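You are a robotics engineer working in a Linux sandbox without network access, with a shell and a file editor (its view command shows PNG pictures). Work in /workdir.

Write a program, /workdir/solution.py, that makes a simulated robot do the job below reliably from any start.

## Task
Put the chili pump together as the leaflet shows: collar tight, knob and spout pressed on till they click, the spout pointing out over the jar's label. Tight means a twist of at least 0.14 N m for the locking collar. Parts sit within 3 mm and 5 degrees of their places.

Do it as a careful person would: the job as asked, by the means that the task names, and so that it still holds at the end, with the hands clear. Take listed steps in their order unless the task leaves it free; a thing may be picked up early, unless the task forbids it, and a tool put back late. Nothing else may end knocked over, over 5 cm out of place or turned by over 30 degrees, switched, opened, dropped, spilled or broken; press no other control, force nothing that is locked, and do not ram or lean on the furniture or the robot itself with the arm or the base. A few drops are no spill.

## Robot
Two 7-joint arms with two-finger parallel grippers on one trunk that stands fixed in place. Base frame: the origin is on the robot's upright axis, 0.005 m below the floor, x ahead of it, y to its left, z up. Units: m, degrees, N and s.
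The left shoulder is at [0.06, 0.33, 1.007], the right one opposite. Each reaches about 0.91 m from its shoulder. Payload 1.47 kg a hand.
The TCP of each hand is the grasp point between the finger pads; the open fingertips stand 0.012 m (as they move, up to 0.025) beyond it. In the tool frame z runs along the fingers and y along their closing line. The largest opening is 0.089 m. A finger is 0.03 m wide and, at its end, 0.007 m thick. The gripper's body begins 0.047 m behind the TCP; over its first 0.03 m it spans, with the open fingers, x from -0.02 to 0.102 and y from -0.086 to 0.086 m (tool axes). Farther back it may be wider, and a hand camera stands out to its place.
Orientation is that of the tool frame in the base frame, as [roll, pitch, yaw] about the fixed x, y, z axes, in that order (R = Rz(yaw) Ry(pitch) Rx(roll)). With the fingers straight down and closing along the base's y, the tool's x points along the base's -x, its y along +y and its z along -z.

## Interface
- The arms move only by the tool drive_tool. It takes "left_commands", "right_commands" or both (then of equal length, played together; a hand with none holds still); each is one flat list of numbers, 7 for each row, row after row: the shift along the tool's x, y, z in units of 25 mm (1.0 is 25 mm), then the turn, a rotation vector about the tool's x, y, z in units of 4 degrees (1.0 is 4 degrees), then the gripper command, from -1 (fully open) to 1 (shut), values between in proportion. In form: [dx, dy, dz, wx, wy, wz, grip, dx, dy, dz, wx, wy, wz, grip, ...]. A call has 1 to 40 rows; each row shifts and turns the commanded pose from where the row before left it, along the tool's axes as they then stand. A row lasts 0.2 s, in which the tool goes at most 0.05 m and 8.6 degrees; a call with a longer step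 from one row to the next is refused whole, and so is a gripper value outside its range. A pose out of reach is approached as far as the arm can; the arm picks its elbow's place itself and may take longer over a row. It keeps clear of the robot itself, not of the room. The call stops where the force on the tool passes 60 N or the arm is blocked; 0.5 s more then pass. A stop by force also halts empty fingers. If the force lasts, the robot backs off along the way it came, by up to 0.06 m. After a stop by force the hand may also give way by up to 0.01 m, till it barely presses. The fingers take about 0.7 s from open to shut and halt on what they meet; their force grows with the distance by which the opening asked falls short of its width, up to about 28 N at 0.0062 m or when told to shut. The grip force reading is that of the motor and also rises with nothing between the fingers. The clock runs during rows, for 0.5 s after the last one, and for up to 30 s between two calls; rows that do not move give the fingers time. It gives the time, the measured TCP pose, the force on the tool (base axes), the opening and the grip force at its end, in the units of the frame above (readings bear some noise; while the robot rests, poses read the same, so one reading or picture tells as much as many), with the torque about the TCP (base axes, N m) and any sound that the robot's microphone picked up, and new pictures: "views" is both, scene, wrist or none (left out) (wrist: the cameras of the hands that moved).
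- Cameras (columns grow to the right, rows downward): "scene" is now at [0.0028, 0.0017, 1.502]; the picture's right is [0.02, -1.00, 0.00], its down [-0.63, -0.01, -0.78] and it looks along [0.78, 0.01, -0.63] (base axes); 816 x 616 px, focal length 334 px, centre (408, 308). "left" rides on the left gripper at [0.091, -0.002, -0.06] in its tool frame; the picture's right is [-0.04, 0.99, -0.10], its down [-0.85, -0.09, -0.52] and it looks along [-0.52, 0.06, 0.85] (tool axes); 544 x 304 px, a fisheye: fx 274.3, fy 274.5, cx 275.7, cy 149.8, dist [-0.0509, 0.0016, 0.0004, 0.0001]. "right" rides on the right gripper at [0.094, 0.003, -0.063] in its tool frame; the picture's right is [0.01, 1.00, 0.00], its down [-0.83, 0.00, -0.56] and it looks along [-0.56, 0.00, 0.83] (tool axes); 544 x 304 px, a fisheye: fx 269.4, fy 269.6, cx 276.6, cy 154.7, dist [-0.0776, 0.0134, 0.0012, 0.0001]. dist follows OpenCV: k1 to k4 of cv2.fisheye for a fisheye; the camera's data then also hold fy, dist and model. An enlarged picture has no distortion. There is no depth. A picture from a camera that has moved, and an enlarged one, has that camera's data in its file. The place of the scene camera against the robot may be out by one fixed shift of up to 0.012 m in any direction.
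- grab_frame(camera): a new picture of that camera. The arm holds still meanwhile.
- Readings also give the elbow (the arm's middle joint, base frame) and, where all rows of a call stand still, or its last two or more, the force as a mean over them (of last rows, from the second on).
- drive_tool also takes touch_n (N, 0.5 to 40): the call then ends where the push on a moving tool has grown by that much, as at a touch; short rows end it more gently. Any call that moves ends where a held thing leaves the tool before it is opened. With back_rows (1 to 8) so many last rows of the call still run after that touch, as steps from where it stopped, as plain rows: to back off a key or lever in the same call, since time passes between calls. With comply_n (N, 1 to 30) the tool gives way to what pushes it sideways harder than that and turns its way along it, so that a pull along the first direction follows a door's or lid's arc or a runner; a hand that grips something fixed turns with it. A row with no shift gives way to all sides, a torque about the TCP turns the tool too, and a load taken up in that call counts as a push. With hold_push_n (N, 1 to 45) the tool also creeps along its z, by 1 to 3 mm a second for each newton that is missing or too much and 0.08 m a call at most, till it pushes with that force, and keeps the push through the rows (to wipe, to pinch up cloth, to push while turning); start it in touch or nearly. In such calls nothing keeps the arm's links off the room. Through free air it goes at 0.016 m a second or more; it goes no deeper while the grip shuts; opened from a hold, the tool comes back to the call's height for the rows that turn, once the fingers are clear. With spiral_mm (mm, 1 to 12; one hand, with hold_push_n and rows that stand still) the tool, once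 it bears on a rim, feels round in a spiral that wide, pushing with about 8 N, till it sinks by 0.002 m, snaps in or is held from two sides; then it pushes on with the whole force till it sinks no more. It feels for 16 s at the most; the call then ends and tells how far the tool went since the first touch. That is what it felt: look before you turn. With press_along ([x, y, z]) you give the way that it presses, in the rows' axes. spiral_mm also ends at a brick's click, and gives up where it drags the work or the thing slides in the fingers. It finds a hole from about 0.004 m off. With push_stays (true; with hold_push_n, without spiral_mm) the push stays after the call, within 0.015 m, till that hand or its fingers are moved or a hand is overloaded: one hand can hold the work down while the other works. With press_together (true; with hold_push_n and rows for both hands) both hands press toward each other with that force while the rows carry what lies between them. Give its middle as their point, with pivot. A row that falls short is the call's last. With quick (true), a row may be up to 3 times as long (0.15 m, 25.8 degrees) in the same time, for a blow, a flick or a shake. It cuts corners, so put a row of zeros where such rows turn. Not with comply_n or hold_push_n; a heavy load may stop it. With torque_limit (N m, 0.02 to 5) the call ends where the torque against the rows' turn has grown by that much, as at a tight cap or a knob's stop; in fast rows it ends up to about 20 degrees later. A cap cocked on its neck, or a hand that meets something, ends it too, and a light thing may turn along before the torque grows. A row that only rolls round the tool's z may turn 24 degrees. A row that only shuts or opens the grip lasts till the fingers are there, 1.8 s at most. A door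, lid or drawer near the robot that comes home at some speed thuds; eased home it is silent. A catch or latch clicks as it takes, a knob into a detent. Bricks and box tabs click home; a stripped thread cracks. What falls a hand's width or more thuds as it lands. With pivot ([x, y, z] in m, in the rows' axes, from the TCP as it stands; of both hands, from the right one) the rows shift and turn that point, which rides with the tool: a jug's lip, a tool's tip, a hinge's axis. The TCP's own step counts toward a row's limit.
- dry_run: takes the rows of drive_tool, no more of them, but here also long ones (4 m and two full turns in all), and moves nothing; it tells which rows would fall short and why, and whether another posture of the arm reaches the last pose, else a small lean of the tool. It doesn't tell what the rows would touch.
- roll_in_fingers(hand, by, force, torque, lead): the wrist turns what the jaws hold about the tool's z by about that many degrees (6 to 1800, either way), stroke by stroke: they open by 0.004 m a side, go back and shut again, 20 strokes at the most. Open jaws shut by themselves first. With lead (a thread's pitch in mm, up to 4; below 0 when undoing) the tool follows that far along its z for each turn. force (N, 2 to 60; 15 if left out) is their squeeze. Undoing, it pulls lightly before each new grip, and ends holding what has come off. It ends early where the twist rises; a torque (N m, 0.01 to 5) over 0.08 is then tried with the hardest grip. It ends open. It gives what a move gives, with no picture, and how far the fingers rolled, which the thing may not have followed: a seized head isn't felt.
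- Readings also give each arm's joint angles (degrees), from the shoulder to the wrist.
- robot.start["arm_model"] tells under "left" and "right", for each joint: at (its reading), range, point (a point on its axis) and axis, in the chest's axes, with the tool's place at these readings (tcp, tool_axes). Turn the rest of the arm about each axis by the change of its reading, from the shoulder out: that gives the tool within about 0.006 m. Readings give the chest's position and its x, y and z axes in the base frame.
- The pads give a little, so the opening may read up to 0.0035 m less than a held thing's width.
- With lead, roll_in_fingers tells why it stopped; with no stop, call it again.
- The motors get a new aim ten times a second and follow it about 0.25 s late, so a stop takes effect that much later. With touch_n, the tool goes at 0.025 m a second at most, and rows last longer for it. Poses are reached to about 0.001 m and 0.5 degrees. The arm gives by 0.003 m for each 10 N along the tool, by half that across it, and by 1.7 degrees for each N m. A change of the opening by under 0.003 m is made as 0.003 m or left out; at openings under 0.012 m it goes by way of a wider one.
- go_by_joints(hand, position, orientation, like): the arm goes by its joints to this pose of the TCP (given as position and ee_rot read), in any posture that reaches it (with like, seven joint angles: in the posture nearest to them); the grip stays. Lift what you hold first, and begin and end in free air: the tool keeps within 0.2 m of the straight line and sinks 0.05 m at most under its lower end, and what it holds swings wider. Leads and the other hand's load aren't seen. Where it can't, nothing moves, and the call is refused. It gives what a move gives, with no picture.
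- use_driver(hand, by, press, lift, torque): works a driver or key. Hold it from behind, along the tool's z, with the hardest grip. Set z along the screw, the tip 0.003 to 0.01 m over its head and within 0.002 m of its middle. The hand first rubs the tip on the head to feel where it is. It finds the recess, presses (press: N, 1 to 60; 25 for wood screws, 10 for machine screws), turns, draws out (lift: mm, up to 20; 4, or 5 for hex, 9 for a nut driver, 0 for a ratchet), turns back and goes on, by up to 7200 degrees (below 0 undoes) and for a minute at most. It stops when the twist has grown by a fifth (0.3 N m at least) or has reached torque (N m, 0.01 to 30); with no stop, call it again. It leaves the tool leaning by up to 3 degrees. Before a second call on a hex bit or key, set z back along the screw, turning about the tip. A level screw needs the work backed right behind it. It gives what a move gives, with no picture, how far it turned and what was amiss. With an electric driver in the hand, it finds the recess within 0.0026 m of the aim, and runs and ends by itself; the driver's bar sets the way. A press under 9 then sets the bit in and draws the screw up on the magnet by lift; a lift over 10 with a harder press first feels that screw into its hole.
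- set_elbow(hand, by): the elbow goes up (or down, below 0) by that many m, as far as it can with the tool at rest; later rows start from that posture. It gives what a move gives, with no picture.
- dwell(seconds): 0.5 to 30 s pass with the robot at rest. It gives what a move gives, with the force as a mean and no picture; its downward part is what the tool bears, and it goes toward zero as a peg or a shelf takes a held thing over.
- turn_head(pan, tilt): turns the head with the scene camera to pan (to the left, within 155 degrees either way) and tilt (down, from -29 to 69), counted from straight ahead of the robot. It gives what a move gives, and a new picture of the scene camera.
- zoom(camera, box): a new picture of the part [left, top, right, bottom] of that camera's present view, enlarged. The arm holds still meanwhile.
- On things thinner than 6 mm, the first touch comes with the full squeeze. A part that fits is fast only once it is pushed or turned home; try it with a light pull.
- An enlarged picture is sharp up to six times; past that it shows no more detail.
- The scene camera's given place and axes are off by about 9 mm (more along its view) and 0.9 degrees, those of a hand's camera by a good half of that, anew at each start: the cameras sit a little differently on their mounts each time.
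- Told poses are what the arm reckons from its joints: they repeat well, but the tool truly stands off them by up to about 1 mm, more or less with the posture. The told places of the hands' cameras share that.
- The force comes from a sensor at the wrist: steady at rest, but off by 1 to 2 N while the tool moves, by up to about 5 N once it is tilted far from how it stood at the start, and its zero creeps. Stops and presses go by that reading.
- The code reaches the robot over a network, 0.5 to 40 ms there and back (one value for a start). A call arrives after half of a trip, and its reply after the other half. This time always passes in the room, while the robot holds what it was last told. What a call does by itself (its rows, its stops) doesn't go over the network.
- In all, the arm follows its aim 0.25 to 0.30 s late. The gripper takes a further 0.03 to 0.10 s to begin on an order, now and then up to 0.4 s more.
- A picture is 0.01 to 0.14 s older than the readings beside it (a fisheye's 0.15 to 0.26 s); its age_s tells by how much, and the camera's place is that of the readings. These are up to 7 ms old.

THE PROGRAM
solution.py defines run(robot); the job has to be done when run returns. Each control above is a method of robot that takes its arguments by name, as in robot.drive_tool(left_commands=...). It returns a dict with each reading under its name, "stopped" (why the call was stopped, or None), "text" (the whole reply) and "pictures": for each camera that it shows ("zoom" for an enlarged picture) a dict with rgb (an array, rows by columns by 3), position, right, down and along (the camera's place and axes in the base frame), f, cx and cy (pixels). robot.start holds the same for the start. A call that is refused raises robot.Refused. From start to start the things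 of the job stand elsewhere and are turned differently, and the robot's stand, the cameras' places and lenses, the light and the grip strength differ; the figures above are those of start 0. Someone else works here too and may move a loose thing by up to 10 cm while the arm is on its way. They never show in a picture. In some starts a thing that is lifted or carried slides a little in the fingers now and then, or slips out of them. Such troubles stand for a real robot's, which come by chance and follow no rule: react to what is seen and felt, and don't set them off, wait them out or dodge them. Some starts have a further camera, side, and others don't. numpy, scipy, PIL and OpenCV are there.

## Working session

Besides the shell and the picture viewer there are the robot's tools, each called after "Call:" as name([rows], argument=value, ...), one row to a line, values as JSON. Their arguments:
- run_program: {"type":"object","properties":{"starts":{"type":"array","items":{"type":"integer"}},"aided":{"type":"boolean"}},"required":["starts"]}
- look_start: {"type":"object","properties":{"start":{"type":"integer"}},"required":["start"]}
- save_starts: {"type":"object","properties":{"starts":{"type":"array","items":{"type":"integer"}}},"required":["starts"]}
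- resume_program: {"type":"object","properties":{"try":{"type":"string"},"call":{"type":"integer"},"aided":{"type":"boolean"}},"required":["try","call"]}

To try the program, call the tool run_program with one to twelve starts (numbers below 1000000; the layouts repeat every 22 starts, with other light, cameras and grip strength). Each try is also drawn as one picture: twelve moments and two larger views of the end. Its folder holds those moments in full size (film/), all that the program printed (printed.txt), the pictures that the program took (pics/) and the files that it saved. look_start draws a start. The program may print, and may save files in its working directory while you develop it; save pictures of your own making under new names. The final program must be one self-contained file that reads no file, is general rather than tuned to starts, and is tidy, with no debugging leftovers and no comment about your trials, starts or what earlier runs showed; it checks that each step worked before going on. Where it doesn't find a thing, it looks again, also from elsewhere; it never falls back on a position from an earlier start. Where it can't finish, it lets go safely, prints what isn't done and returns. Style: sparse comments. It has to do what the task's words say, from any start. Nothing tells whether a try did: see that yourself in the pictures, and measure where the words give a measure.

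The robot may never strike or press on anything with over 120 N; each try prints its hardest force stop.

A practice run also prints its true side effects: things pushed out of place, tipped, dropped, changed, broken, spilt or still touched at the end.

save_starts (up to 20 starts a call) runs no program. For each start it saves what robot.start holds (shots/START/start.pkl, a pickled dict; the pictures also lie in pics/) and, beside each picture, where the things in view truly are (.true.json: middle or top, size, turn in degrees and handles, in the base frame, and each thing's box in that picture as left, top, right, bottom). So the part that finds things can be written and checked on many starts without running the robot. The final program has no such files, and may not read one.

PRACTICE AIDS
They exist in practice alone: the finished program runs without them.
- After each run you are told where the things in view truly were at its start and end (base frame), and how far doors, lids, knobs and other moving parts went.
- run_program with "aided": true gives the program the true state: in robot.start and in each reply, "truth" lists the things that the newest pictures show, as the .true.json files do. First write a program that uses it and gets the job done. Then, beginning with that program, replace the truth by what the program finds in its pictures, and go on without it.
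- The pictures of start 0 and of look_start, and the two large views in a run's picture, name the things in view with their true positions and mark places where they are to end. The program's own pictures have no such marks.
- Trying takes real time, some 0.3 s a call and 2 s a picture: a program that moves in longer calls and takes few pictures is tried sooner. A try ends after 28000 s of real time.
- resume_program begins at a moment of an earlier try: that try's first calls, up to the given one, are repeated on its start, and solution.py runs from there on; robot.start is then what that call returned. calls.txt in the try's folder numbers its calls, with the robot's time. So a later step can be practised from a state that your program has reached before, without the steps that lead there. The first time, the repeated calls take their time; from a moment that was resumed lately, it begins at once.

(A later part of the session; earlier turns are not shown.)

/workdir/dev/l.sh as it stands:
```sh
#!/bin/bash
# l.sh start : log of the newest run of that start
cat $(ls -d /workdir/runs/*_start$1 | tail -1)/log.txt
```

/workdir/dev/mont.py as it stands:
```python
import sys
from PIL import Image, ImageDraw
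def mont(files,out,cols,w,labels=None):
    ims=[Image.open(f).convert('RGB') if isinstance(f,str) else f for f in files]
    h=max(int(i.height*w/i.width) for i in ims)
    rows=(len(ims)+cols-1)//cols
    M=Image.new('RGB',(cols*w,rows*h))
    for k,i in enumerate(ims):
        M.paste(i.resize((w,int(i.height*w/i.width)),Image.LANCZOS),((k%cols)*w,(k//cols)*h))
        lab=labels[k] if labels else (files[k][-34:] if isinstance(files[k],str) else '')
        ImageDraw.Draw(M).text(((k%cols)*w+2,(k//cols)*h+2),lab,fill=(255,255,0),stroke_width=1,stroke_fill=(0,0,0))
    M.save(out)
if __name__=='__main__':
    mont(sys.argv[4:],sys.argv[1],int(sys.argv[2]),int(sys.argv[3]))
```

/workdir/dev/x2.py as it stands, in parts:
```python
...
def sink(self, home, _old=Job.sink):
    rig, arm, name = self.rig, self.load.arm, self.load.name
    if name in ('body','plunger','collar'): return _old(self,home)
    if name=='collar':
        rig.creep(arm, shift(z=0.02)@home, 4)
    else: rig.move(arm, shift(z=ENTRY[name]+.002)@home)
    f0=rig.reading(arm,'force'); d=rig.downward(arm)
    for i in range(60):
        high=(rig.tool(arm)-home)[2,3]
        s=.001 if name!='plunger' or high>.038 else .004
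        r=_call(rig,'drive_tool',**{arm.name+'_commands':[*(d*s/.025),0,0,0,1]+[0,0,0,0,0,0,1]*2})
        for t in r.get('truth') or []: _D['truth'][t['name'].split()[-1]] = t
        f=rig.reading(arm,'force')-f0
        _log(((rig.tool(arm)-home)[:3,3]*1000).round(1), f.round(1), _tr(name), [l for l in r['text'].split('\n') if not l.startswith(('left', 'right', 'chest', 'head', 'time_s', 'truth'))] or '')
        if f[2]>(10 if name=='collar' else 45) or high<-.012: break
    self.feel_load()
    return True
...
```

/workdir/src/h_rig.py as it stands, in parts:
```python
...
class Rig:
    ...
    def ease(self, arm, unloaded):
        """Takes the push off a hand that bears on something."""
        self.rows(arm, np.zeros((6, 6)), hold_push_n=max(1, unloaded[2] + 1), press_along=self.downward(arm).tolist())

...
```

```bash
cd /workdir; dev/l.sh 21 | cut -c1-200 | awk '/advance plunger/{g=1} g&&/sink/{f=1} f' | grep -v 'place\|best_guess\|travel\|pick w\|check -> body' | sed -n 1,120p
```

```text
 147.9   sink 
 150.3    . l 25 {'touch_n': 4} [0.6254, 0.1941, 1.0154] [-179.5, -9.8, -22.0] F [-0.1, 0.2, 0.4] Mz -0.04 w 0.0079 stopped in row 9 (left hand): TOUCH
 151.3    . l 19 {'touch_n': 4} [0.6254, 0.194, 1.0153] [-179.5, -9.7, -21.5] F [-0.2, 0.5, 0.3] Mz -0.01 w 0.0079 stopped in row 3 (left hand): TOUCH
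 153.9    . l 10 {'hold_push_n': 14} [0.6259, 0.1936, 1.0145] [-179.4, -9.9, -21.5] F [-3.6, 1.2, 13.4] Mz -0.03 w 0.0079
 156.4    . l 10 {'hold_push_n': 25} [0.6259, 0.1929, 1.0118] [-179.1, -10.6, -22.0] F [-3.9, 1.7, 24.4] Mz 0.03 w 0.0079
 159.0    . l 10 {'hold_push_n': 36} [0.6266, 0.1927, 0.9968] [-179.2, -10.6, -21.5] F [-4.7, 1.9, 29.7] Mz -0.01 w 0.0079
 161.6    . l 10 {'hold_push_n': 36} [0.6275, 0.1921, 0.9801] [-179.0, -10.2, -21.7] F [-3.1, 1.2, 29.2] Mz -0.02 w 0.0079
 164.1    . l 10 {'hold_push_n': 36} [0.6268, 0.1928, 0.9741] [-179.2, -10.7, -21.7] F [-5.7, 2.8, 36.5] Mz -0.01 w 0.0079
 165.3    . l 10 {'hold_push_n': 45} [0.6274, 0.193, 0.9681] [-179.2, -11.0, -21.7] F [-0.2, 0.5, 0.6] Mz -0.02 w 0.0079 stops so far: 1, the hardest at 60 N stopped in row 4 (left hand): the force on
 167.1    . l 6 {'hold_push_n': 1} [0.6273, 0.1929, 0.9681] [-179.3, -11.1, -21.7] F [0.0, 0.4, 0.6] Mz -0.02 w 0.0079 stops so far: 1, the hardest at 60 N
 167.1   sink -> (True, np.float64(0.0006)) 0.0s
 168.2   . l 2  [0.6283, 0.1929, 0.9679] [-179.2, -11.1, -21.7] F [-0.2, 0.3, -0.2] Mz -0.02 w 0.0197 stops so far: 1, the hardest at 60 N
 170.2   . l 7  [0.6169, 0.1964, 1.0265] [-179.2, -11.1, -21.7] F [0.2, 0.4, 0.1] Mz -0.02 w 0.0197 stops so far: 1, the hardest at 60 N
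 170.2  advance -> ('plunger', False, array([0.0044, 0.0007, 1.216 , 0.    ])) 2.6s
 170.2  advance plunger
 170.2   check -> plunger 0.87 [0.6338 0.1912 0.8699] lean 0.0@119 x@8.4 err [ 0.8  0.2 -0.3] true yaw -75.0 tilt 1 d027 0.1s
 170.2  advance -> ('plunger', True, array([ 0.0002, -0.0013,  0.8111,  0.    ])) 0.6s
 170.2  advance collar
 170.2   check -> collar 0.97 [ 0.5713 -0.0373  0.7497] lean 0.0@110 x@-0.0 err [ 1.3  0.7 -1.8] true yaw 44.0 tilt 0 d029 0.2s
 170.2   pick -> ('left', np.float64(0.04), '[ 0.5713 -0.0373  0.7761] lean 180.0@-70 x@-45.0', '[0.6336 0.1922 0.933 ] lean 180.0@-100 x@-6.4') 1.0s
 173.7   . l 2  [0.6169, 0.1964, 1.0262] [-179.2, -11.1, -21.7] F [0.2, 0.1, 0.0] Mz -0.01 w 0.0557 stops so far: 1, the hardest at 60 N
 179.7    . l 27  [0.5706, -0.0371, 0.8364] [179.8, 0.1, -45.1] F [-0.2, 0.0, 0.1] Mz 0.0 w 0.0557 stops so far: 1, the hardest at 60 N
 179.7   check -> board 0.76 [ 0.6263 -0.0452  0.7401] lean 0.0@14 x@-94.7 err [-0.7 -0.2 -0.9] true yaw -95.0 tilt 0 d030 0.2s
 179.7   check -> collar 0.96 [ 0.5702 -0.0376  0.7496] lean 0.0@-76 x@-0.0 err [ 0.2  0.4 -1.9] true yaw 44.0 tilt 0 d031 0.2s
 181.5   . l 4  [0.5705, -0.0373, 0.8113] [179.8, 0.1, -45.1] F [-0.4, 0.5, -0.1] Mz -0.02 w 0.0557 stops so far: 1, the hardest at 60 N
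 184.6   . l 13 {'touch_n': 5} [0.5704, -0.0374, 0.7765] [-179.9, -0.2, -45.1] F [-0.4, 0.2, 0.0] Mz -0.01 w 0.0557 stops so far: 1, the hardest at 60 N
 186.2   . l 2  [0.5707, -0.0378, 0.7765] [-179.7, 0.0, -44.8] F [0.0, 0.3, 0.2] Mz -0.01 w 0.0439 stops so far: 1, the hardest at 60 N
 188.0   . l 6  [0.5703, -0.0375, 0.8117] [-179.7, -0.1, -44.8] F [-0.2, 0.1, -0.3] Mz -0.01 w 0.0439 stops so far: 1, the hardest at 60 N
 188.0   look_at_load -> 0.68 [ 0.5699 -0.0369  0.785 ] lean 0.2@159 x@0.2 err [-0.1  1.1 -1.5] true yaw 44.0 tilt 0 d032 0.2s
 189.6    . l 0 {'hand': 'left', 'by': 0.034821160846834065} [0.5704, -0.0375, 0.8116] [-179.7, -0.1, -44.8] F [-0.3, 0.1, 0.0] Mz -0.01 w 0.0439 stops so far: 1, the hardest at 60 N
 198.3    . l 40  [0.6362, 0.1947, 1.0167] [-179.8, 0.1, -6.8] F [-0.3, 0.2, -0.1] Mz -0.01 w 0.0437 stops so far: 1, the hardest at 60 N
 199.5    . l 3  [0.6359, 0.1946, 1.0119] [-179.8, 0.1, -6.8] F [0.1, 0.2, -0.1] Mz 0.0 w 0.0437 stops so far: 1, the hardest at 60 N
 199.5   align 
 200.8    . l 2  [0.6338, 0.1913, 1.011] [-179.8, 0.1, -6.8] F [0.0, 0.3, -0.2] Mz -0.01 w 0.0437 stops so far: 1, the hardest at 60 N
 200.8   align -> [0.6331 0.1919 0.932 ] lean 179.6@67 x@-6.5 d034 0.6s
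 200.8   sink 
 206.8    . l 30 {'touch_n': 4} [0.634, 0.1917, 0.9443] [-179.3, -0.3, -6.4] F [-0.6, -0.2, 0.3] Mz 0.0 w 0.0437 stops so far: 1, the hardest at 60 N stopped in row 26 (left hand): TOUCH
 207.9    . l 8 {'touch_n': 4} [0.6339, 0.1917, 0.944] [-179.2, -0.3, -6.4] F [-0.3, 0.1, 0.0] Mz -0.01 w 0.0437 stops so far: 1, the hardest at 60 N stopped in row 3 (left hand): TOUCH
 225.4    . l 4 {'hold_push_n': 8, 'spiral_mm': 3} [0.6315, 0.1897, 0.9372] [-179.5, -0.9, -6.9] F [1.3, -2.3, 8.5] Mz 0.02 w 0.0437 the left tool went since the first touch: [-0.0032, -0.0017, -0.000
 226.5    . l 5 {'touch_n': 4} [0.6317, 0.19, 0.9373] [-179.5, -0.9, -6.7] F [-0.1, 0.5, 0.6] Mz 0.02 w 0.0437 stops so far: 1, the hardest at 60 N stopped in row 3 (left hand): TOUCH
 227.6    . l 5 {'touch_n': 4} [0.6318, 0.1896, 0.9373] [-179.6, -0.9, -6.8] F [-0.1, 0.0, 1.0] Mz 0.0 w 0.0437 stops so far: 1, the hardest at 60 N stopped in row 3 (left hand): TOUCH
 227.6   sink -> (True, np.float64(0.0053)) 0.0s
 228.7   . l 2  [0.6319, 0.1897, 0.9373] [-179.6, -0.4, -6.8] F [-0.1, 0.2, -0.1] Mz 0.0 w 0.0557 stops so far: 1, the hardest at 60 N
 230.7   . l 7  [0.6307, 0.1895, 0.9974] [-179.6, -0.4, -6.8] F [-0.1, 0.2, -0.5] Mz -0.01 w 0.0557 stops so far: 1, the hardest at 60 N
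 230.7  advance -> ('collar', False, array([0.0025, 0.0053, 0.7905, 0.    ])) 3.0s
 230.7  advance collar
 230.7   check -> collar 0.93 [0.6315 0.1902 0.9106] lean 0.0@170 x@38.2 err [ 0.5  1.2 -1.9] true yaw 76.0 tilt 0 d036 0.2s
 230.7   tighten 
 230.7    stroke -> ('left', '[-0.     -0.      0.0264] lean 180.0@180 x@-90.0', -165) 9.4s
 241.9    . l 2  [0.6308, 0.1896, 0.9972] [-179.6, -0.4, -6.8] F [-0.2, 0.3, -0.3] Mz -0.01 w 0.0557 stops so far: 1, the hardest at 60 N
 246.3     . l 19  [0.632, 0.1896, 0.9974] [-179.8, -0.4, 68.1] F [-0.2, 0.1, -0.1] Mz 0.0 w 0.0557 stops so far: 1, the hardest at 60 N
 251.3    . l 21 {'touch_n': 5} [0.6322, 0.1898, 0.9373] [-179.8, -0.3, 68.1] F [0.1, -0.1, 0.2] Mz 0.0 w 0.0557 stops so far: 1, the hardest at 60 N
 253.0    . l 2  [0.6323, 0.1897, 0.9376] [-179.8, -0.3, 68.1] F [-0.2, 0.1, 0.1] Mz -0.01 w 0.0437 stops so far: 1, the hardest at 60 N
 258.4    . l 24 {'hold_push_n': 10, 'torque_limit': 0.12} [0.6322, 0.1898, 0.9369] [-179.6, -0.6, -96.7] F [-2.0, -0.2, 10.4] Mz 0.03 w 0.0437 stops so far: 1, the hardest at 60 N
 259.9    . l 2  [0.6321, 0.1899, 0.9369] [-179.7, -0.6, -96.7] F [0.2, 0.2, 0.1] Mz -0.01 w 0.0557 stops so far: 1, the hardest at 60 N
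 264.7    . l 21  [0.63, 0.1917, 0.9293] [-179.5, -0.5, 68.4] F [0.1, 0.3, 0.1] Mz -0.01 w 0.0557 stops so far: 1, the hardest at 60 N
 266.3    . l 4 {'touch_n': 5} [0.6323, 0.1898, 0.9371] [180.0, -0.7, 67.7] F [0.2, 0.2, -0.1] Mz 0.0 w 0.0557 stops so far: 1, the hardest at 60 N
 267.7    . l 2  [0.6323, 0.1898, 0.937] [180.0, -0.7, 67.7] F [0.0, 0.5, 0.0] Mz 0.0 w 0.0437 stops so far: 1, the hardest at 60 N
 273.0    . l 24 {'hold_push_n': 10, 'torque_limit': 0.12} [0.6339, 0.1892, 0.936] [-179.9, -0.9, -97.1] F [-0.9, 0.1, 9.7] Mz 0.02 w 0.0437 stops so far: 1, the hardest at 60 N
 274.6    . l 2  [0.6338, 0.1891, 0.936] [180.0, -0.9, -97.1] F [0.1, -0.1, -0.2] Mz 0.0 w 0.0557 stops so far: 1, the hardest at 60 N
 279.4    . l 21  [0.6299, 0.1918, 0.9285] [-179.8, -0.7, 67.6] F [0.3, 0.5, -0.3] Mz 0.0 w 0.0557 stops so far: 1, the hardest at 60 N
 281.2    . l 5 {'touch_n': 5} [0.6339, 0.1886, 0.9361] [-179.7, -0.7, 68.0] F [0.0, 0.1, 0.0] Mz -0.01 w 0.0557 stops so far: 1, the hardest at 60 N
 282.9    . l 2  [0.6338, 0.1885, 0.9363] [-179.7, -0.7, 68.0] F [-0.2, 0.4, -0.2] Mz 0.0 w 0.0437 stops so far: 1, the hardest at 60 N
 288.2    . l 24 {'hold_push_n': 10, 'torque_limit': 0.12} [0.6351, 0.1889, 0.9352] [-179.5, -1.0, -96.9] F [0.6, 0.2, 9.6] Mz 0.02 w 0.0437 stops so far: 1, the hardest at 60 N
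 290.2    . l 2  [0.6353, 0.189, 0.9353] [-179.6, -1.0, -96.9] F [-0.2, -0.1, 0.0] Mz 0.0 w 0.0557 stops so far: 1, the hardest at 60 N
 294.9    . l 21  [0.6304, 0.19, 0.928] [-179.6, -1.3, 68.2] F [0.0, 0.3, 0.1] Mz 0.0 w 0.0557 stops so far: 1, the hardest at 60 N
 296.7    . l 5 {'touch_n': 5} [0.6355, 0.1884, 0.9352] [-179.9, -0.3, 68.1] F [-0.1, 0.1, 0.1] Mz -0.01 w 0.0557 stops so far: 1, the hardest at 60 N
 298.4    . l 2  [0.6354, 0.1884, 0.9352] [-179.9, -0.3, 68.1] F [-0.1, 0.3, 0.1] Mz -0.01 w 0.0437 stops so far: 1, the hardest at 60 N
 303.8    . l 24 {'hold_push_n': 10, 'torque_limit': 0.12} [0.6353, 0.1879, 0.9342] [-179.8, -0.5, -96.8] F [-1.5, 1.0, 9.3] Mz 0.02 w 0.0437 stops so far: 1, the hardest at 60 N
 305.4    . l 2  [0.6353, 0.1879, 0.9342] [-179.9, -0.5, -96.8] F [0.1, 0.1, -0.1] Mz -0.01 w 0.0557 stops so far: 1, the hardest at 60 N
 310.1    . l 21  [0.6329, 0.1893, 0.9269] [-179.8, -0.5, 68.1] F [0.1, 0.2, -0.2] Mz 0.0 w 0.0557 stops so far: 1, the hardest at 60 N
 311.7    . l 4 {'touch_n': 5} [0.6354, 0.1865, 0.9344] [-179.9, -0.5, 67.8] F [-0.1, 0.3, -0.2] Mz 0.0 w 0.0557 stops so far: 1, the hardest at 60 N
 313.1    . l 2  [0.6355, 0.1865, 0.9344] [-179.8, -0.5, 67.8] F [0.1, 0.1, -0.1] Mz -0.01 w 0.0432 stops so far: 1, the hardest at 60 N
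 318.4    . l 24 {'hold_push_n': 10, 'torque_limit': 0.12} [0.636, 0.1883, 0.9334] [-179.6, -0.8, -96.9] F [1.8, -0.1, 9.8] Mz 0.03 w 0.0432 stops so far: 1, the hardest at 60 N
 320.0    . l 2  [0.6357, 0.1884, 0.9334] [-179.6, -0.8, -96.9] F [0.1, -0.1, -0.2] Mz 0.0 w 0.0557 stops so far: 1, the hardest at 60 N
 324.8    . l 21  [0.6335, 0.1865, 0.9255] [-179.4, -1.1, 67.6] F [0.0, 0.5, -0.4] Mz -0.01 w 0.0557 stops so far: 1, the hardest at 60 N
 326.4    . l 4 {'touch_n': 5} [0.6363, 0.1878, 0.9336] [-179.8, -0.2, 68.1] F [0.2, 0.3, 0.0] Mz -0.01 w 0.0557 stops so far: 1, the hardest at 60 N
 328.1    . l 2  [0.6364, 0.1878, 0.9335] [-179.7, -0.2, 68.1] F [-0.1, 0.3, -0.4] Mz -0.01 w 0.0437 stops so far: 1, the hardest at 60 N
 333.4    . l 24 {'hold_push_n': 10, 'torque_limit': 0.12} [0.6355, 0.1863, 0.9328] [-179.5, -0.4, -96.7] F [2.4, -0.1, 10.1] Mz 0.02 w 0.0437 stops so far: 1, the hardest at 60 N
 335.0    . l 2  [0.6362, 0.1864, 0.9328] [-179.6, -0.4, -96.8] F [-0.2, 0.2, -0.2] Mz -0.01 w 0.0559 stops so far: 1, the hardest at 60 N
 339.7    . l 21  [0.6338, 0.19, 0.9246] [-179.7, -0.5, 67.9] F [0.1, 0.1, -0.3] Mz 0.0 w 0.0559 stops so far: 1, the hardest at 60 N
 341.4    . l 4 {'touch_n': 5} [0.6362, 0.1882, 0.9326] [-179.7, -0.5, 68.3] F [0.1, 0.1, -0.1] Mz -0.01 w 0.0559 stops so far: 1, the hardest at 60 N
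 343.0    . l 2  [0.6362, 0.1882, 0.9326] [-179.7, -0.5, 68.2] F [0.1, 0.0, 0.1] Mz -0.01 w 0.0432 stops so far: 1, the hardest at 60 N
 346.0    . l 24 {'hold_push_n': 10, 'torque_limit': 0.12} [0.6365, 0.1873, 0.9321] [-179.6, -1.1, -6.6] F [0.3, 0.2, 0.1] Mz -0.14 w 0.0432 stops so far: 1, the hardest at 60 N stopped in row 13 (lef
 350.2    . l 40 {'hold_push_n': 18, 'torque_limit': 0.24} [0.6394, 0.1864, 0.9321] [-179.5, -2.0, -17.5] F [-0.5, 0.2, 0.4] Mz 0.01 w 0.0432 stops so far: 1, the hardest at 60 N stopped in row 9 (lef
 351.4    . l 2  [0.6395, 0.1864, 0.932] [-179.5, -2.0, -17.5] F [0.0, 0.0, -0.2] Mz 0.0 w 0.0557 stops so far: 1, the hardest at 60 N
 352.5    . l 2  [0.6395, 0.1864, 0.9321] [-179.5, -2.0, -17.5] F [-0.2, 0.0, 0.2] Mz -0.01 w 0.0595 stops so far: 1, the hardest at 60 N
 354.3    . l 6  [0.6377, 0.1869, 0.9917] [-179.5, -2.0, -17.5] F [0.2, 0.1, -0.2] Mz -0.01 w 0.0595 stops so far: 1, the hardest at 60 N
 354.3  advance -> ('collar', False, array([0.0044, 0.0049, 0.3711, 0.    ])) 12.0s
 354.3  advance collar
 354.3   check -> collar 0.73 [0.6364 0.1876 0.9092] lean 0.0@-167 x@158.0 err [-2.6  1.6  2.7] true yaw 82.0 tilt 0 d045 0.2s
 354.3  advance -> ('collar', True, array([ 0.0004, -0.0003,  0.4262,  0.    ])) 0.7s
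 354.3  advance knob
 354.3   check -> knob 0.87 [ 0.6955 -0.1287  0.7485] lean 0.0@-172 x@-0.0 err [ 3.5  1.3 -3.5] true yaw 62.0 tilt 0 d047 0.1s
 354.3   pick -> ('right', np.float64(1.18), '[ 0.6943 -0.1308  0.7797] lean 150.0@60 x@60.0', '[0.6367 0.1864 0.9871] lean 150.0@38 x@37.8') 0.7s
 357.5   . r 2  [0.3406, -0.3298, 1.1473] [-177.4, 30.1, -119.9] F [0.2, 0.1, 0.0] Mz 0.03 w 0.0475 stops so far: 1, the hardest at 60 N
 365.9     . l 39  [0.339, 0.3288, 1.1477] [178.8, 15.0, 135.7] F [0.0, 0.0, -0.3] Mz 0.0 w 0.0595 stops so far: 1, the hardest at 60 N
 374.5    . r 40  [0.6767, -0.1583, 0.8341] [-179.1, -30.0, 58.3] F [0.4, -0.2, 0.1] Mz 0.04 w 0.0475 stops so far: 1, the hardest at 60 N
 375.7    . r 3  [0.6785, -0.1571, 0.8311] [-180.0, -29.8, 59.8] F [0.2, 0.0, 0.0] Mz 0.04 w 0.0475 stops so far: 1, the hardest at 60 N
 375.7   check -> board 0.79 [ 0.6263 -0.045   0.74  ] lean 0.0@-98 x@-94.7 err [-0.7 -0.  -1. ] true yaw -95.0 tilt 0 d048 0.2s
 375.7   check -> knob 0.89 [ 0.6909 -0.1304  0.7487] lean 0.0@-130 x@-0.0 err [-1.1 -0.4 -3.3] true yaw 62.0 tilt 0 d049 0.2s
 377.2   . r 3  [0.6814, -0.1471, 0.8109] [179.9, -29.9, 60.3] F [0.3, 0.2, 0.2] Mz 0.03 w 0.0475 stops so far: 1, the hardest at 60 N
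 380.4   . r 13 {'touch_n': 5} [0.6899, -0.1327, 0.7795] [-179.8, -30.3, 60.2] F [0.2, 0.0, 0.0] Mz 0.04 w 0.0475 stops so far: 1, the hardest at 60 N
 381.5   . r 2  [0.6898, -0.133, 0.7797] [-179.8, -30.3, 60.0] F [0.3, 0.1, 0.0] Mz 0.05 w 0.036 stops so far: 1, the hardest at 60 N
 383.3   . r 6  [0.6904, -0.1338, 0.8147] [-179.8, -30.3, 60.0] F [0.2, 0.3, -0.3] Mz 0.02 w 0.036 stops so far: 1, the hardest at 60 N
 383.3   look_at_load -> 0.77 [ 0.6917 -0.131   0.7845] lean 0.5@146 x@0.1 err [-0.4  0.1 -2.5] true yaw 62.0 tilt 0 d050 0.1s
 391.6    . r 37  [0.6369, 0.186, 1.0129] [-179.3, -30.3, 37.6] F [0.2, -0.2, 0.0] Mz 0.04 w 0.036 stops so far: 1, the hardest at 60 N
 391.6   align 
 392.9    . r 2  [0.6369, 0.1835, 1.0135] [-179.3, -30.3, 37.6] F [0.3, 0.0, -0.1] Mz 0.04 w 0.036 stops so far: 1, the hardest at 60 N
 392.9   align -> [0.6363 0.1836 0.9861] lean 149.7@39 x@37.7 d052 0.6s
 394.4   . r 3  [0.6358, 0.1835, 1.0011] [-179.3, -30.3, 37.6] F [0.5, -0.2, 0.1] Mz 0.05 w 0.036 stops so far: 1, the hardest at 60 N
 395.6   [-0.5 -0.2 13.2] [-0.1  0.  -0.3] knob [0.638, 0.186, 0.982] y40.0 t0 ['stops so far: 1, the hardest at 60 N']
 396.7   [-0.4 -0.2 12.2] [-0.3  0.  -0.5] knob [0.638, 0.186, 0.981] y40.0 t0 ['stops so far: 1, the hardest at 60 N']
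 397.9   [-0.2  0.  10.9] [-0.2  0.1 -0.2] knob [0.638, 0.186, 0.98] y40.0 t0 ['stops so far: 1, the hardest at 60 N']
 399.0   [ 0.1  0.  10.6] [0.1 0.1 0.4] knob [0.638, 0.186, 0.98] y40.0 t0 ['stops so far: 1, the hardest at 60 N']
 400.2   [-0.3 -0.1  9.4] [ 0.1  0.1 -0.1] knob [0.638, 0.186, 0.978] y40.0 t0 ['stops so far: 1, the hardest at 60 N']
 401.3   [-0.3 -0.1  7.9] [-0.1  0.  -0.1] knob [0.638, 0.186, 0.977] y40.0 t0 ['stops so far: 1, the hardest at 60 N']
 402.5   [-0.4 -0.2  6.9] [-0.1  0.1 -0.2] knob [0.638, 0.186, 0.976] y40.0 t0 ['stops so far: 1, the hardest at 60 N']
 403.6   [-0.2 -0.1  6.1] [ 0.   0.2 -0.1] knob [0.638, 0.186, 0.975] y40.0 t0 ['stops so far: 1, the hardest at 60 N']
 404.8   [-0.3  0.   4.9] [-0.1  0.2  0. ] knob [0.638, 0.186, 0.974] y40.0 t0 ['stops so far: 1, the hardest at 60 N']
```

```bash
cd /workdir; sed -i "s/'time_s', 'truth'/'time_s', 'stops so far', 'truth'/" dev/debug.py dev/x2.py; dev/l.sh 21 | sed "s/'*stops so far: 1, the hardest at 60 N'*//" | cut -c1-260 | awk '$1>404 || ($1>345 && $1<351) || ($1>225&&$1<226)' | grep -v 'best_guess\|pick w\|check -> body' | sed -n 1,90p
```

```text
 225.4    . l 4 {'hold_push_n': 8, 'spiral_mm': 3} [0.6315, 0.1897, 0.9372] [-179.5, -0.9, -6.9] F [1.3, -2.3, 8.5] Mz 0.02 w 0.0437 the left tool went since the first touch: [-0.0032, -0.0017, -0.0001] 
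 346.0    . l 24 {'hold_push_n': 10, 'torque_limit': 0.12} [0.6365, 0.1873, 0.9321] [-179.6, -1.1, -6.6] F [0.3, 0.2, 0.1] Mz -0.14 w 0.0432  stopped in row 13 (left hand): the torque grew by the amount asked
 350.2    . l 40 {'hold_push_n': 18, 'torque_limit': 0.24} [0.6394, 0.1864, 0.9321] [-179.5, -2.0, -17.5] F [-0.5, 0.2, 0.4] Mz 0.01 w 0.0432  stopped in row 9 (left hand): the torque grew by the amount asked
 404.8   [-0.3  0.   4.9] [-0.1  0.2  0. ] knob [0.638, 0.186, 0.974] y40.0 t0 []
 405.9   [-0.4  0.1  3.6] [-0.2  0.1 -0.1] knob [0.638, 0.186, 0.973] y40.0 t0 []
 407.1   [-0.4  0.1  3.2] [-0.2  0.1 -0.2] knob [0.638, 0.186, 0.972] y40.0 t0 []
 408.2   [-0.4  0.1  1.6] [-0.2  0.1 -0.2] knob [0.638, 0.186, 0.971] y40.0 t0 []
 409.4   [-0.3  0.1  1.6] [0.  0.2 1.8] knob [0.639, 0.186, 0.971] y40.0 t1 []
 410.6   [-0.4  0.1  1.5] [-0.1  0.   3.1] knob [0.638, 0.186, 0.971] y40.0 t1 []
 411.7   [-0.4  0.1  1.5] [-0.2 -0.1  3.9] knob [0.638, 0.186, 0.971] y40.0 t1 []
 412.9   [-0.3  0.2  1.5] [-0.3 -0.2  4.8] knob [0.639, 0.186, 0.971] y40.0 t1 []
 414.0   [-0.2  0.2  1.5] [-0.6 -0.5  5.6] knob [0.639, 0.186, 0.971] y40.0 t1 []
 415.2   [-0.1  0.3  1.5] [-0.8 -0.6  6.6] knob [0.639, 0.186, 0.971] y40.0 t1 []
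 416.3   [0.  0.4 1.5] [-0.8 -0.7  7.4] knob [0.639, 0.186, 0.971] y40.0 t1 []
 417.5   [0.1 0.5 1.5] [-1.2 -0.9  8.1] knob [0.639, 0.186, 0.971] y40.0 t1 []
 418.6   [0.4 0.7 1.8] [-1.3 -0.9  9. ] knob [0.639, 0.187, 0.971] y40.0 t1 []
 419.8   [0.3 0.7 1.8] [-0.2 -0.7  9.7] knob [0.639, 0.187, 0.971] y40.0 t1 []
 420.9   [0.5 0.8 1.8] [ 0.   0.3 10.5] knob [0.639, 0.187, 0.971] y40.0 t1 []
 422.1   [0.4 0.7 1.8] [-0.1  0.3 11.5] knob [0.639, 0.187, 0.971] y40.0 t1 []
 423.2   [0.5 0.9 1.8] [-0.8 -1.  12.3] knob [0.639, 0.187, 0.971] y40.0 t1 []
 424.4   [0.4 0.8 1.8] [-0.4  0.1 13.2] knob [0.639, 0.187, 0.971] y40.0 t1 []
 425.5   [0.4 0.8 1.7] [-0.5 -0.2 14.1] knob [0.639, 0.187, 0.971] y40.0 t1 []
 426.7   [0.5 0.9 1.7] [-1.7 -1.8 15.1] knob [0.639, 0.187, 0.971] y40.0 t1 []
 427.8   [0.5 0.9 1.7] [-1.  -0.6 16. ] knob [0.64, 0.187, 0.971] y40.0 t1 []
 429.0   [0.6 1.1 1.7] [-1.2 -0.7 16.7] knob [0.64, 0.187, 0.971] y40.0 t1 []
 430.1   [0.6 1.  1.6] [-1.5 -0.9 17.6] knob [0.64, 0.187, 0.971] y40.0 t1 []
 431.3   [0.7 1.1 1.6] [-1.8 -1.1 18.5] knob [0.64, 0.187, 0.971] y40.0 t1 []
 432.4   [0.7 1.1 1.6] [-2.1 -1.3 19.3] knob [0.64, 0.187, 0.971] y40.0 t1 []
 433.6   [0.7 1.1 1.6] [-2.5 -1.8 20.2] knob [0.64, 0.187, 0.971] y40.0 t1 []
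 434.8   [0.7 1.1 1.5] [-2.8 -2.2 21. ] knob [0.64, 0.187, 0.971] y40.0 t1 []
 435.9   [0.8 1.  1.5] [-3.3 -2.4 21.9] knob [0.64, 0.187, 0.971] y40.0 t1 []
 437.1   [0.8 1.  1.5] [-3.7 -2.8 22.8] knob [0.64, 0.187, 0.971] y40.0 t1 []
 438.2   [0.9 1.1 1.4] [-4.  -3.1 23.6] knob [0.64, 0.187, 0.971] y40.0 t1 []
 439.4   [1.  1.  1.2] [-4.4 -3.3 24.5] knob [0.64, 0.187, 0.971] y40.0 t1 []
 440.5   [1.2 1.1 1.2] [-4.3 -3.5 25.1] knob [0.64, 0.187, 0.971] y40.0 t1 []
 441.7   [1.4 1.3 1.1] [-4.7 -3.7 26.1] knob [0.641, 0.188, 0.971] y40.0 t1 []
 442.8   [1.4 1.3 1.1] [-3.7 -3.4 26.8] knob [0.641, 0.188, 0.971] y40.0 t1 []
 444.0   [1.4 1.3 1. ] [-3.9 -3.6 27.6] knob [0.641, 0.188, 0.971] y40.0 t1 []
 445.1   [1.5 1.4 1. ] [-4.2 -3.9 28.5] knob [0.641, 0.188, 0.971] y40.0 t1 []
 446.3   [1.5 1.4 1. ] [-4.5 -4.1 29.4] knob [0.641, 0.188, 0.971] y40.0 t1 []
 447.4   [1.7 1.5 1. ] [-4.7 -4.4 30.4] knob [0.641, 0.188, 0.971] y40.0 t1 []
 448.6   [2.1 1.8 0.9] [-4.  -3.9 31. ] knob [0.641, 0.188, 0.97] y40.0 t1 []
 450.2   [2.5 2.1 1.6] [-2.1 -1.6  3.1] knob [0.642, 0.188, 0.971] y40.0 t1 ['stops so far: 2, the hardest at 60 N', 'stopped in row 3 (right hand): the arm was blocked; the commanded pose is now the measured one']
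 451.4   [2.9 2.4 1.6] [-2.4 -1.8  4. ] knob [0.642, 0.189, 0.971] y40.0 t1 ['stops so far: 2, the hardest at 60 N']
 452.6   [2.7 2.3 1.6] [-0.8 -0.4  4.6] knob [0.642, 0.189, 0.971] y40.0 t1 ['stops so far: 2, the hardest at 60 N']
 453.7   [2.8 2.4 1.6] [-2.6 -1.1  5.6] knob [0.642, 0.189, 0.971] y40.0 t1 ['stops so far: 2, the hardest at 60 N']
 454.9   [2.9 2.4 1.6] [-3.1 -1.6  6.6] knob [0.642, 0.189, 0.971] y40.0 t1 ['stops so far: 2, the hardest at 60 N']
 456.0   [3.  2.5 1.5] [-2.9 -1.4  7.4] knob [0.642, 0.189, 0.971] y40.0 t1 ['stops so far: 2, the hardest at 60 N']
 457.2   [3.  2.4 1.5] [-1.6 -1.   8.2] knob [0.642, 0.189, 0.971] y40.0 t1 ['stops so far: 2, the hardest at 60 N']
 458.3   [2.9 2.4 1.5] [-2.  -1.3  9.1] knob [0.642, 0.189, 0.971] y40.0 t1 ['stops so far: 2, the hardest at 60 N']
 459.5   [3.3 2.6 1.5] [-1.9 -1.1  9.8] knob [0.643, 0.189, 0.971] y40.0 t1 ['stops so far: 2, the hardest at 60 N']
 460.6   [3.3 2.6 1.4] [-2.5 -1.6 10.7] knob [0.643, 0.189, 0.971] y40.0 t1 ['stops so far: 2, the hardest at 60 N']
 461.8   [3.3 2.6 1.3] [-3.  -1.9 11.6] knob [0.643, 0.189, 0.971] y40.0 t1 ['stops so far: 2, the hardest at 60 N']
 462.9   [3.3 2.6 1.3] [-3.3 -2.1 12.6] knob [0.643, 0.189, 0.971] y40.0 t1 ['stops so far: 2, the hardest at 60 N']
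 464.1   [3.3 2.6 1.3] [-3.4 -2.3 13.4] knob [0.643, 0.189, 0.971] y40.0 t1 ['stops so far: 2, the hardest at 60 N']
 466.1   . r 2  [0.6395, 0.1857, 0.9878] [-179.3, -33.2, 37.6] F [0.3, -0.3, 0.3] Mz 0.06 w 0.048 stops so far: 2, the hardest at 60 N
 467.8   . r 6  [0.6148, 0.1661, 1.0239] [-179.4, -32.5, 37.7] F [0.5, -0.2, 0.2] Mz 0.06 w 0.048 stops so far: 2, the hardest at 60 N
 467.8  advance -> ('knob', False, array([0.0055, 0.0015, 3.006 , 0.    ])) 2.6s
 467.8  advance knob
 467.8   check -> knob 0.85 [0.6424 0.1891 0.9571] lean 0.0@-169 x@-22.0 err [ 0.4  0.1 -2.9] true yaw 41.0 tilt 1 d054 0.2s
 467.8   press 
 469.9    . l 2  [0.3393, 0.3287, 1.1477] [178.8, 15.0, 135.7] F [0.1, -0.3, -0.2] Mz 0.0 w 0.0 stops so far: 2, the hardest at 60 N
 469.9    travel left [0.6422 0.1891 1.0284] lean 180.0@8 x@-22.0
 469.9     travel right [ 0.3399 -0.33    1.1471] lean 150.0@55 x@-119.7
 478.5      . r 40  [0.3397, -0.3299, 1.1459] [-177.5, 30.2, -119.9] F [0.7, -0.1, 0.0] Mz 0.07 w 0.048 stops so far: 2, the hardest at 60 N
 479.3      . r 1  [0.3397, -0.33, 1.146] [-177.5, 30.2, -119.8] F [0.5, -0.3, 0.1] Mz 0.07 w 0.048 stops so far: 2, the hardest at 60 N
 487.9     . l 40  [0.6424, 0.1893, 1.0286] [179.9, 0.0, -21.8] F [0.1, -0.2, -0.2] Mz 0.01 w 0.0 stops so far: 2, the hardest at 60 N
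 488.6     . l 1  [0.6423, 0.1895, 1.0285] [179.9, 0.0, -21.8] F [-0.2, -0.3, -0.1] Mz 0.01 w 0.0 stops so far: 2, the hardest at 60 N
 488.6    check -> knob 0.86 [0.6428 0.1892 0.9584] lean 0.0@-169 x@-22.0 err [ 0.8  0.2 -1.6] true yaw 41.0 tilt 1 d055 0.2s
 490.0    . l 3  [0.6426, 0.1892, 1.0121] [179.9, 0.0, -21.8] F [0.3, 0.0, -0.1] Mz 0.01 w 0.0 stops so far: 2, the hardest at 60 N
 491.2    . l 7 {'touch_n': 4} [0.6425, 0.1891, 1.0066] [179.9, 0.0, -21.8] F [0.4, 0.0, 0.7] Mz 0.0 w 0.0 stops so far: 2, the hardest at 60 N stopped in row 4 (left hand): TOUCH
 492.3    . l 5 {'touch_n': 4} [0.6426, 0.189, 1.0066] [179.9, 0.1, -22.3] F [0.4, -0.2, 0.5] Mz 0.01 w 0.0 stops so far: 2, the hardest at 60 N stopped in row 3 (left hand): TOUCH
 494.1    . l 6 {'hold_push_n': 15} [0.6436, 0.1889, 1.0065] [180.0, -0.5, -22.3] F [-2.3, -0.1, 14.6] Mz 0.01 w 0.0 stops so far: 2, the hardest at 60 N
 495.8    . l 6 {'hold_push_n': 30} [0.6441, 0.1885, 1.006] [-179.4, -1.1, -22.3] F [-5.6, 1.4, 30.3] Mz 0.0 w 0.0 stops so far: 2, the hardest at 60 N
 497.6    . l 6 {'hold_push_n': 45} [0.6455, 0.1881, 1.0048] [-179.2, -1.7, -22.3] F [-6.5, 1.6, 44.4] Mz 0.01 w 0.0 heard: snap stops so far: 2, the hardest at 60 N
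 499.5    . l 7  [0.6434, 0.1896, 1.0075] [-179.7, 0.1, -22.3] F [0.3, -0.2, 0.0] Mz -0.01 w 0.0 stops so far: 2, the hardest at 60 N
 499.5  advance -> ('knob', False, array([0.0019, 0.0036, 0.2254, 0.    ])) 0.9s
 499.5  advance knob
 499.5   check -> knob 0.84 [0.6454 0.1883 0.9572] lean 0.0@8 x@-22.0 err [ 0.4  0.3 -1.8] true yaw 40.0 tilt 0 d057 0.2s
 499.5  advance -> ('knob', True, array([0.0001, 0.001 , 1.134 , 0.    ])) 0.7s
 499.5  advance spout
 499.5   check -> spout 0.83 [ 0.653  -0.2677  0.7536] lean 99.9@106 x@114.5 err [ 2.1  1.  -2.4] true yaw 115.0 tilt 99 d059 0.2s
 499.5   pick -> ('left', np.float64(4.96), '[ 0.6451 -0.2417  0.7699] lean 140.0@-72 x@-75.1', '[0.6473 0.2526 0.8964] lean 120.0@-22 x@158.4') 6.2s
 508.2   . l 2  [0.6434, 0.1896, 1.0075] [-179.7, 0.1, -22.3] F [0.0, -0.2, 0.0] Mz 0.0 w 0.0341 stops so far: 2, the hardest at 60 N
 508.2   travel left [ 0.6332 -0.205   0.8159] lean 140.0@-72 x@-75.1
 516.8    . l 40  [0.6346, -0.2058, 0.8212] [-177.9, -40.0, -75.1] F [0.1, 0.1, 0.0] Mz -0.01 w 0.0341 stops so far: 2, the hardest at 60 N
 518.0    . l 3  [0.6346, -0.206, 0.8167] [-177.9, -40.0, -75.1] F [0.0, 0.0, -0.2] Mz -0.01 w 0.0341 stops so far: 2, the hardest at 60 N
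 518.0   check -> spout 0.86 [ 0.6518 -0.2694  0.7539] lean 99.1@107 x@114.6 err [ 0.5 -1.1 -1.6] true yaw 115.0 tilt 99 d060 0.2s
 519.5   . l 4  [0.6358, -0.223, 0.798] [-178.4, -39.4, -74.4] F [0.1, 0.1, -0.1] Mz -0.02 w 0.0341 stops so far: 2, the hardest at 60 N
 522.7   . l 13 {'touch_n': 5} [0.6444, -0.2434, 0.7708] [-178.5, -38.8, -73.9] F [0.0, 0.1, -0.4] Mz -0.01 w 0.0341 stops so far: 2, the hardest at 60 N
```

```bash
cd /workdir; dev/l.sh 21 | sed "s/'*stops so far: ., the hardest at 60 N'*//" | cut -c1-260 | awk '$1>522' | grep -v 'best_guess\|pick w' | sed -n 1,30p
python dev/mont.py view/a.png 1 1500 runs/025_start21/d052* runs/025_start21/d061*
```

```text
 522.7   . l 13 {'touch_n': 5} [0.6444, -0.2434, 0.7708] [-178.5, -38.8, -73.9] F [0.0, 0.1, -0.4] Mz -0.01 w 0.0341 
 524.0   . l 2  [0.6444, -0.2433, 0.771] [-178.5, -38.8, -73.9] F [-0.2, 0.2, 0.0] Mz 0.01 w 0.0221 
 525.8   . l 6  [0.6437, -0.243, 0.8059] [-178.5, -38.8, -73.9] F [0.0, 0.0, -0.6] Mz 0.0 w 0.0221 
 525.8   look_at_load -> 0.65 [ 0.652  -0.2689  0.7888] lean 98.5@107 x@118.3 err [ 0.5 -1.  -0.5] true yaw 116.0 tilt 99 d061 0.2s
 525.8   check -> body 0.00 [0.6538 0.2124 0.7554] lean 0.0@-58 x@158.4 err [-0.2  1.4 -2.6] true yaw 158.0 tilt 0 d062 0.1s
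 525.8   check -> body 0.00 [0.6551 0.2136 0.7554] lean 0.0@-147 x@157.1 err [ 1.1  2.6 -2.6] true yaw 158.0 tilt 0 d063 0.1s
 525.8   check -> pump 0.54 [ 0.5913 -0.0981  0.7404] lean 9.1@101 x@175.1  d064 0.2s
 525.8   check -> pump 0.30 [0.5231 0.2568 0.7406] lean 7.9@138 x@167.8  d065 0.2s
 525.8   peek 
 525.8   check -> body 0.31 [ 0.5928 -0.0957  0.757 ] lean 11.7@111 x@177.0 err [ -67.  -291.4   -2.7] true yaw 158.0 tilt 0 d066 0.2s
 525.8   place w066
 525.8   place -> ('[ 0.5688 -0.0377  0.8896] lean 117.5@-9 x@-169.4', np.True_) 0.0s
 525.8   travel left [ 0.5688 -0.0377  0.9186] lean 117.5@-9 x@-169.4
 525.8    TROUBLE in travel there is no clear way
```

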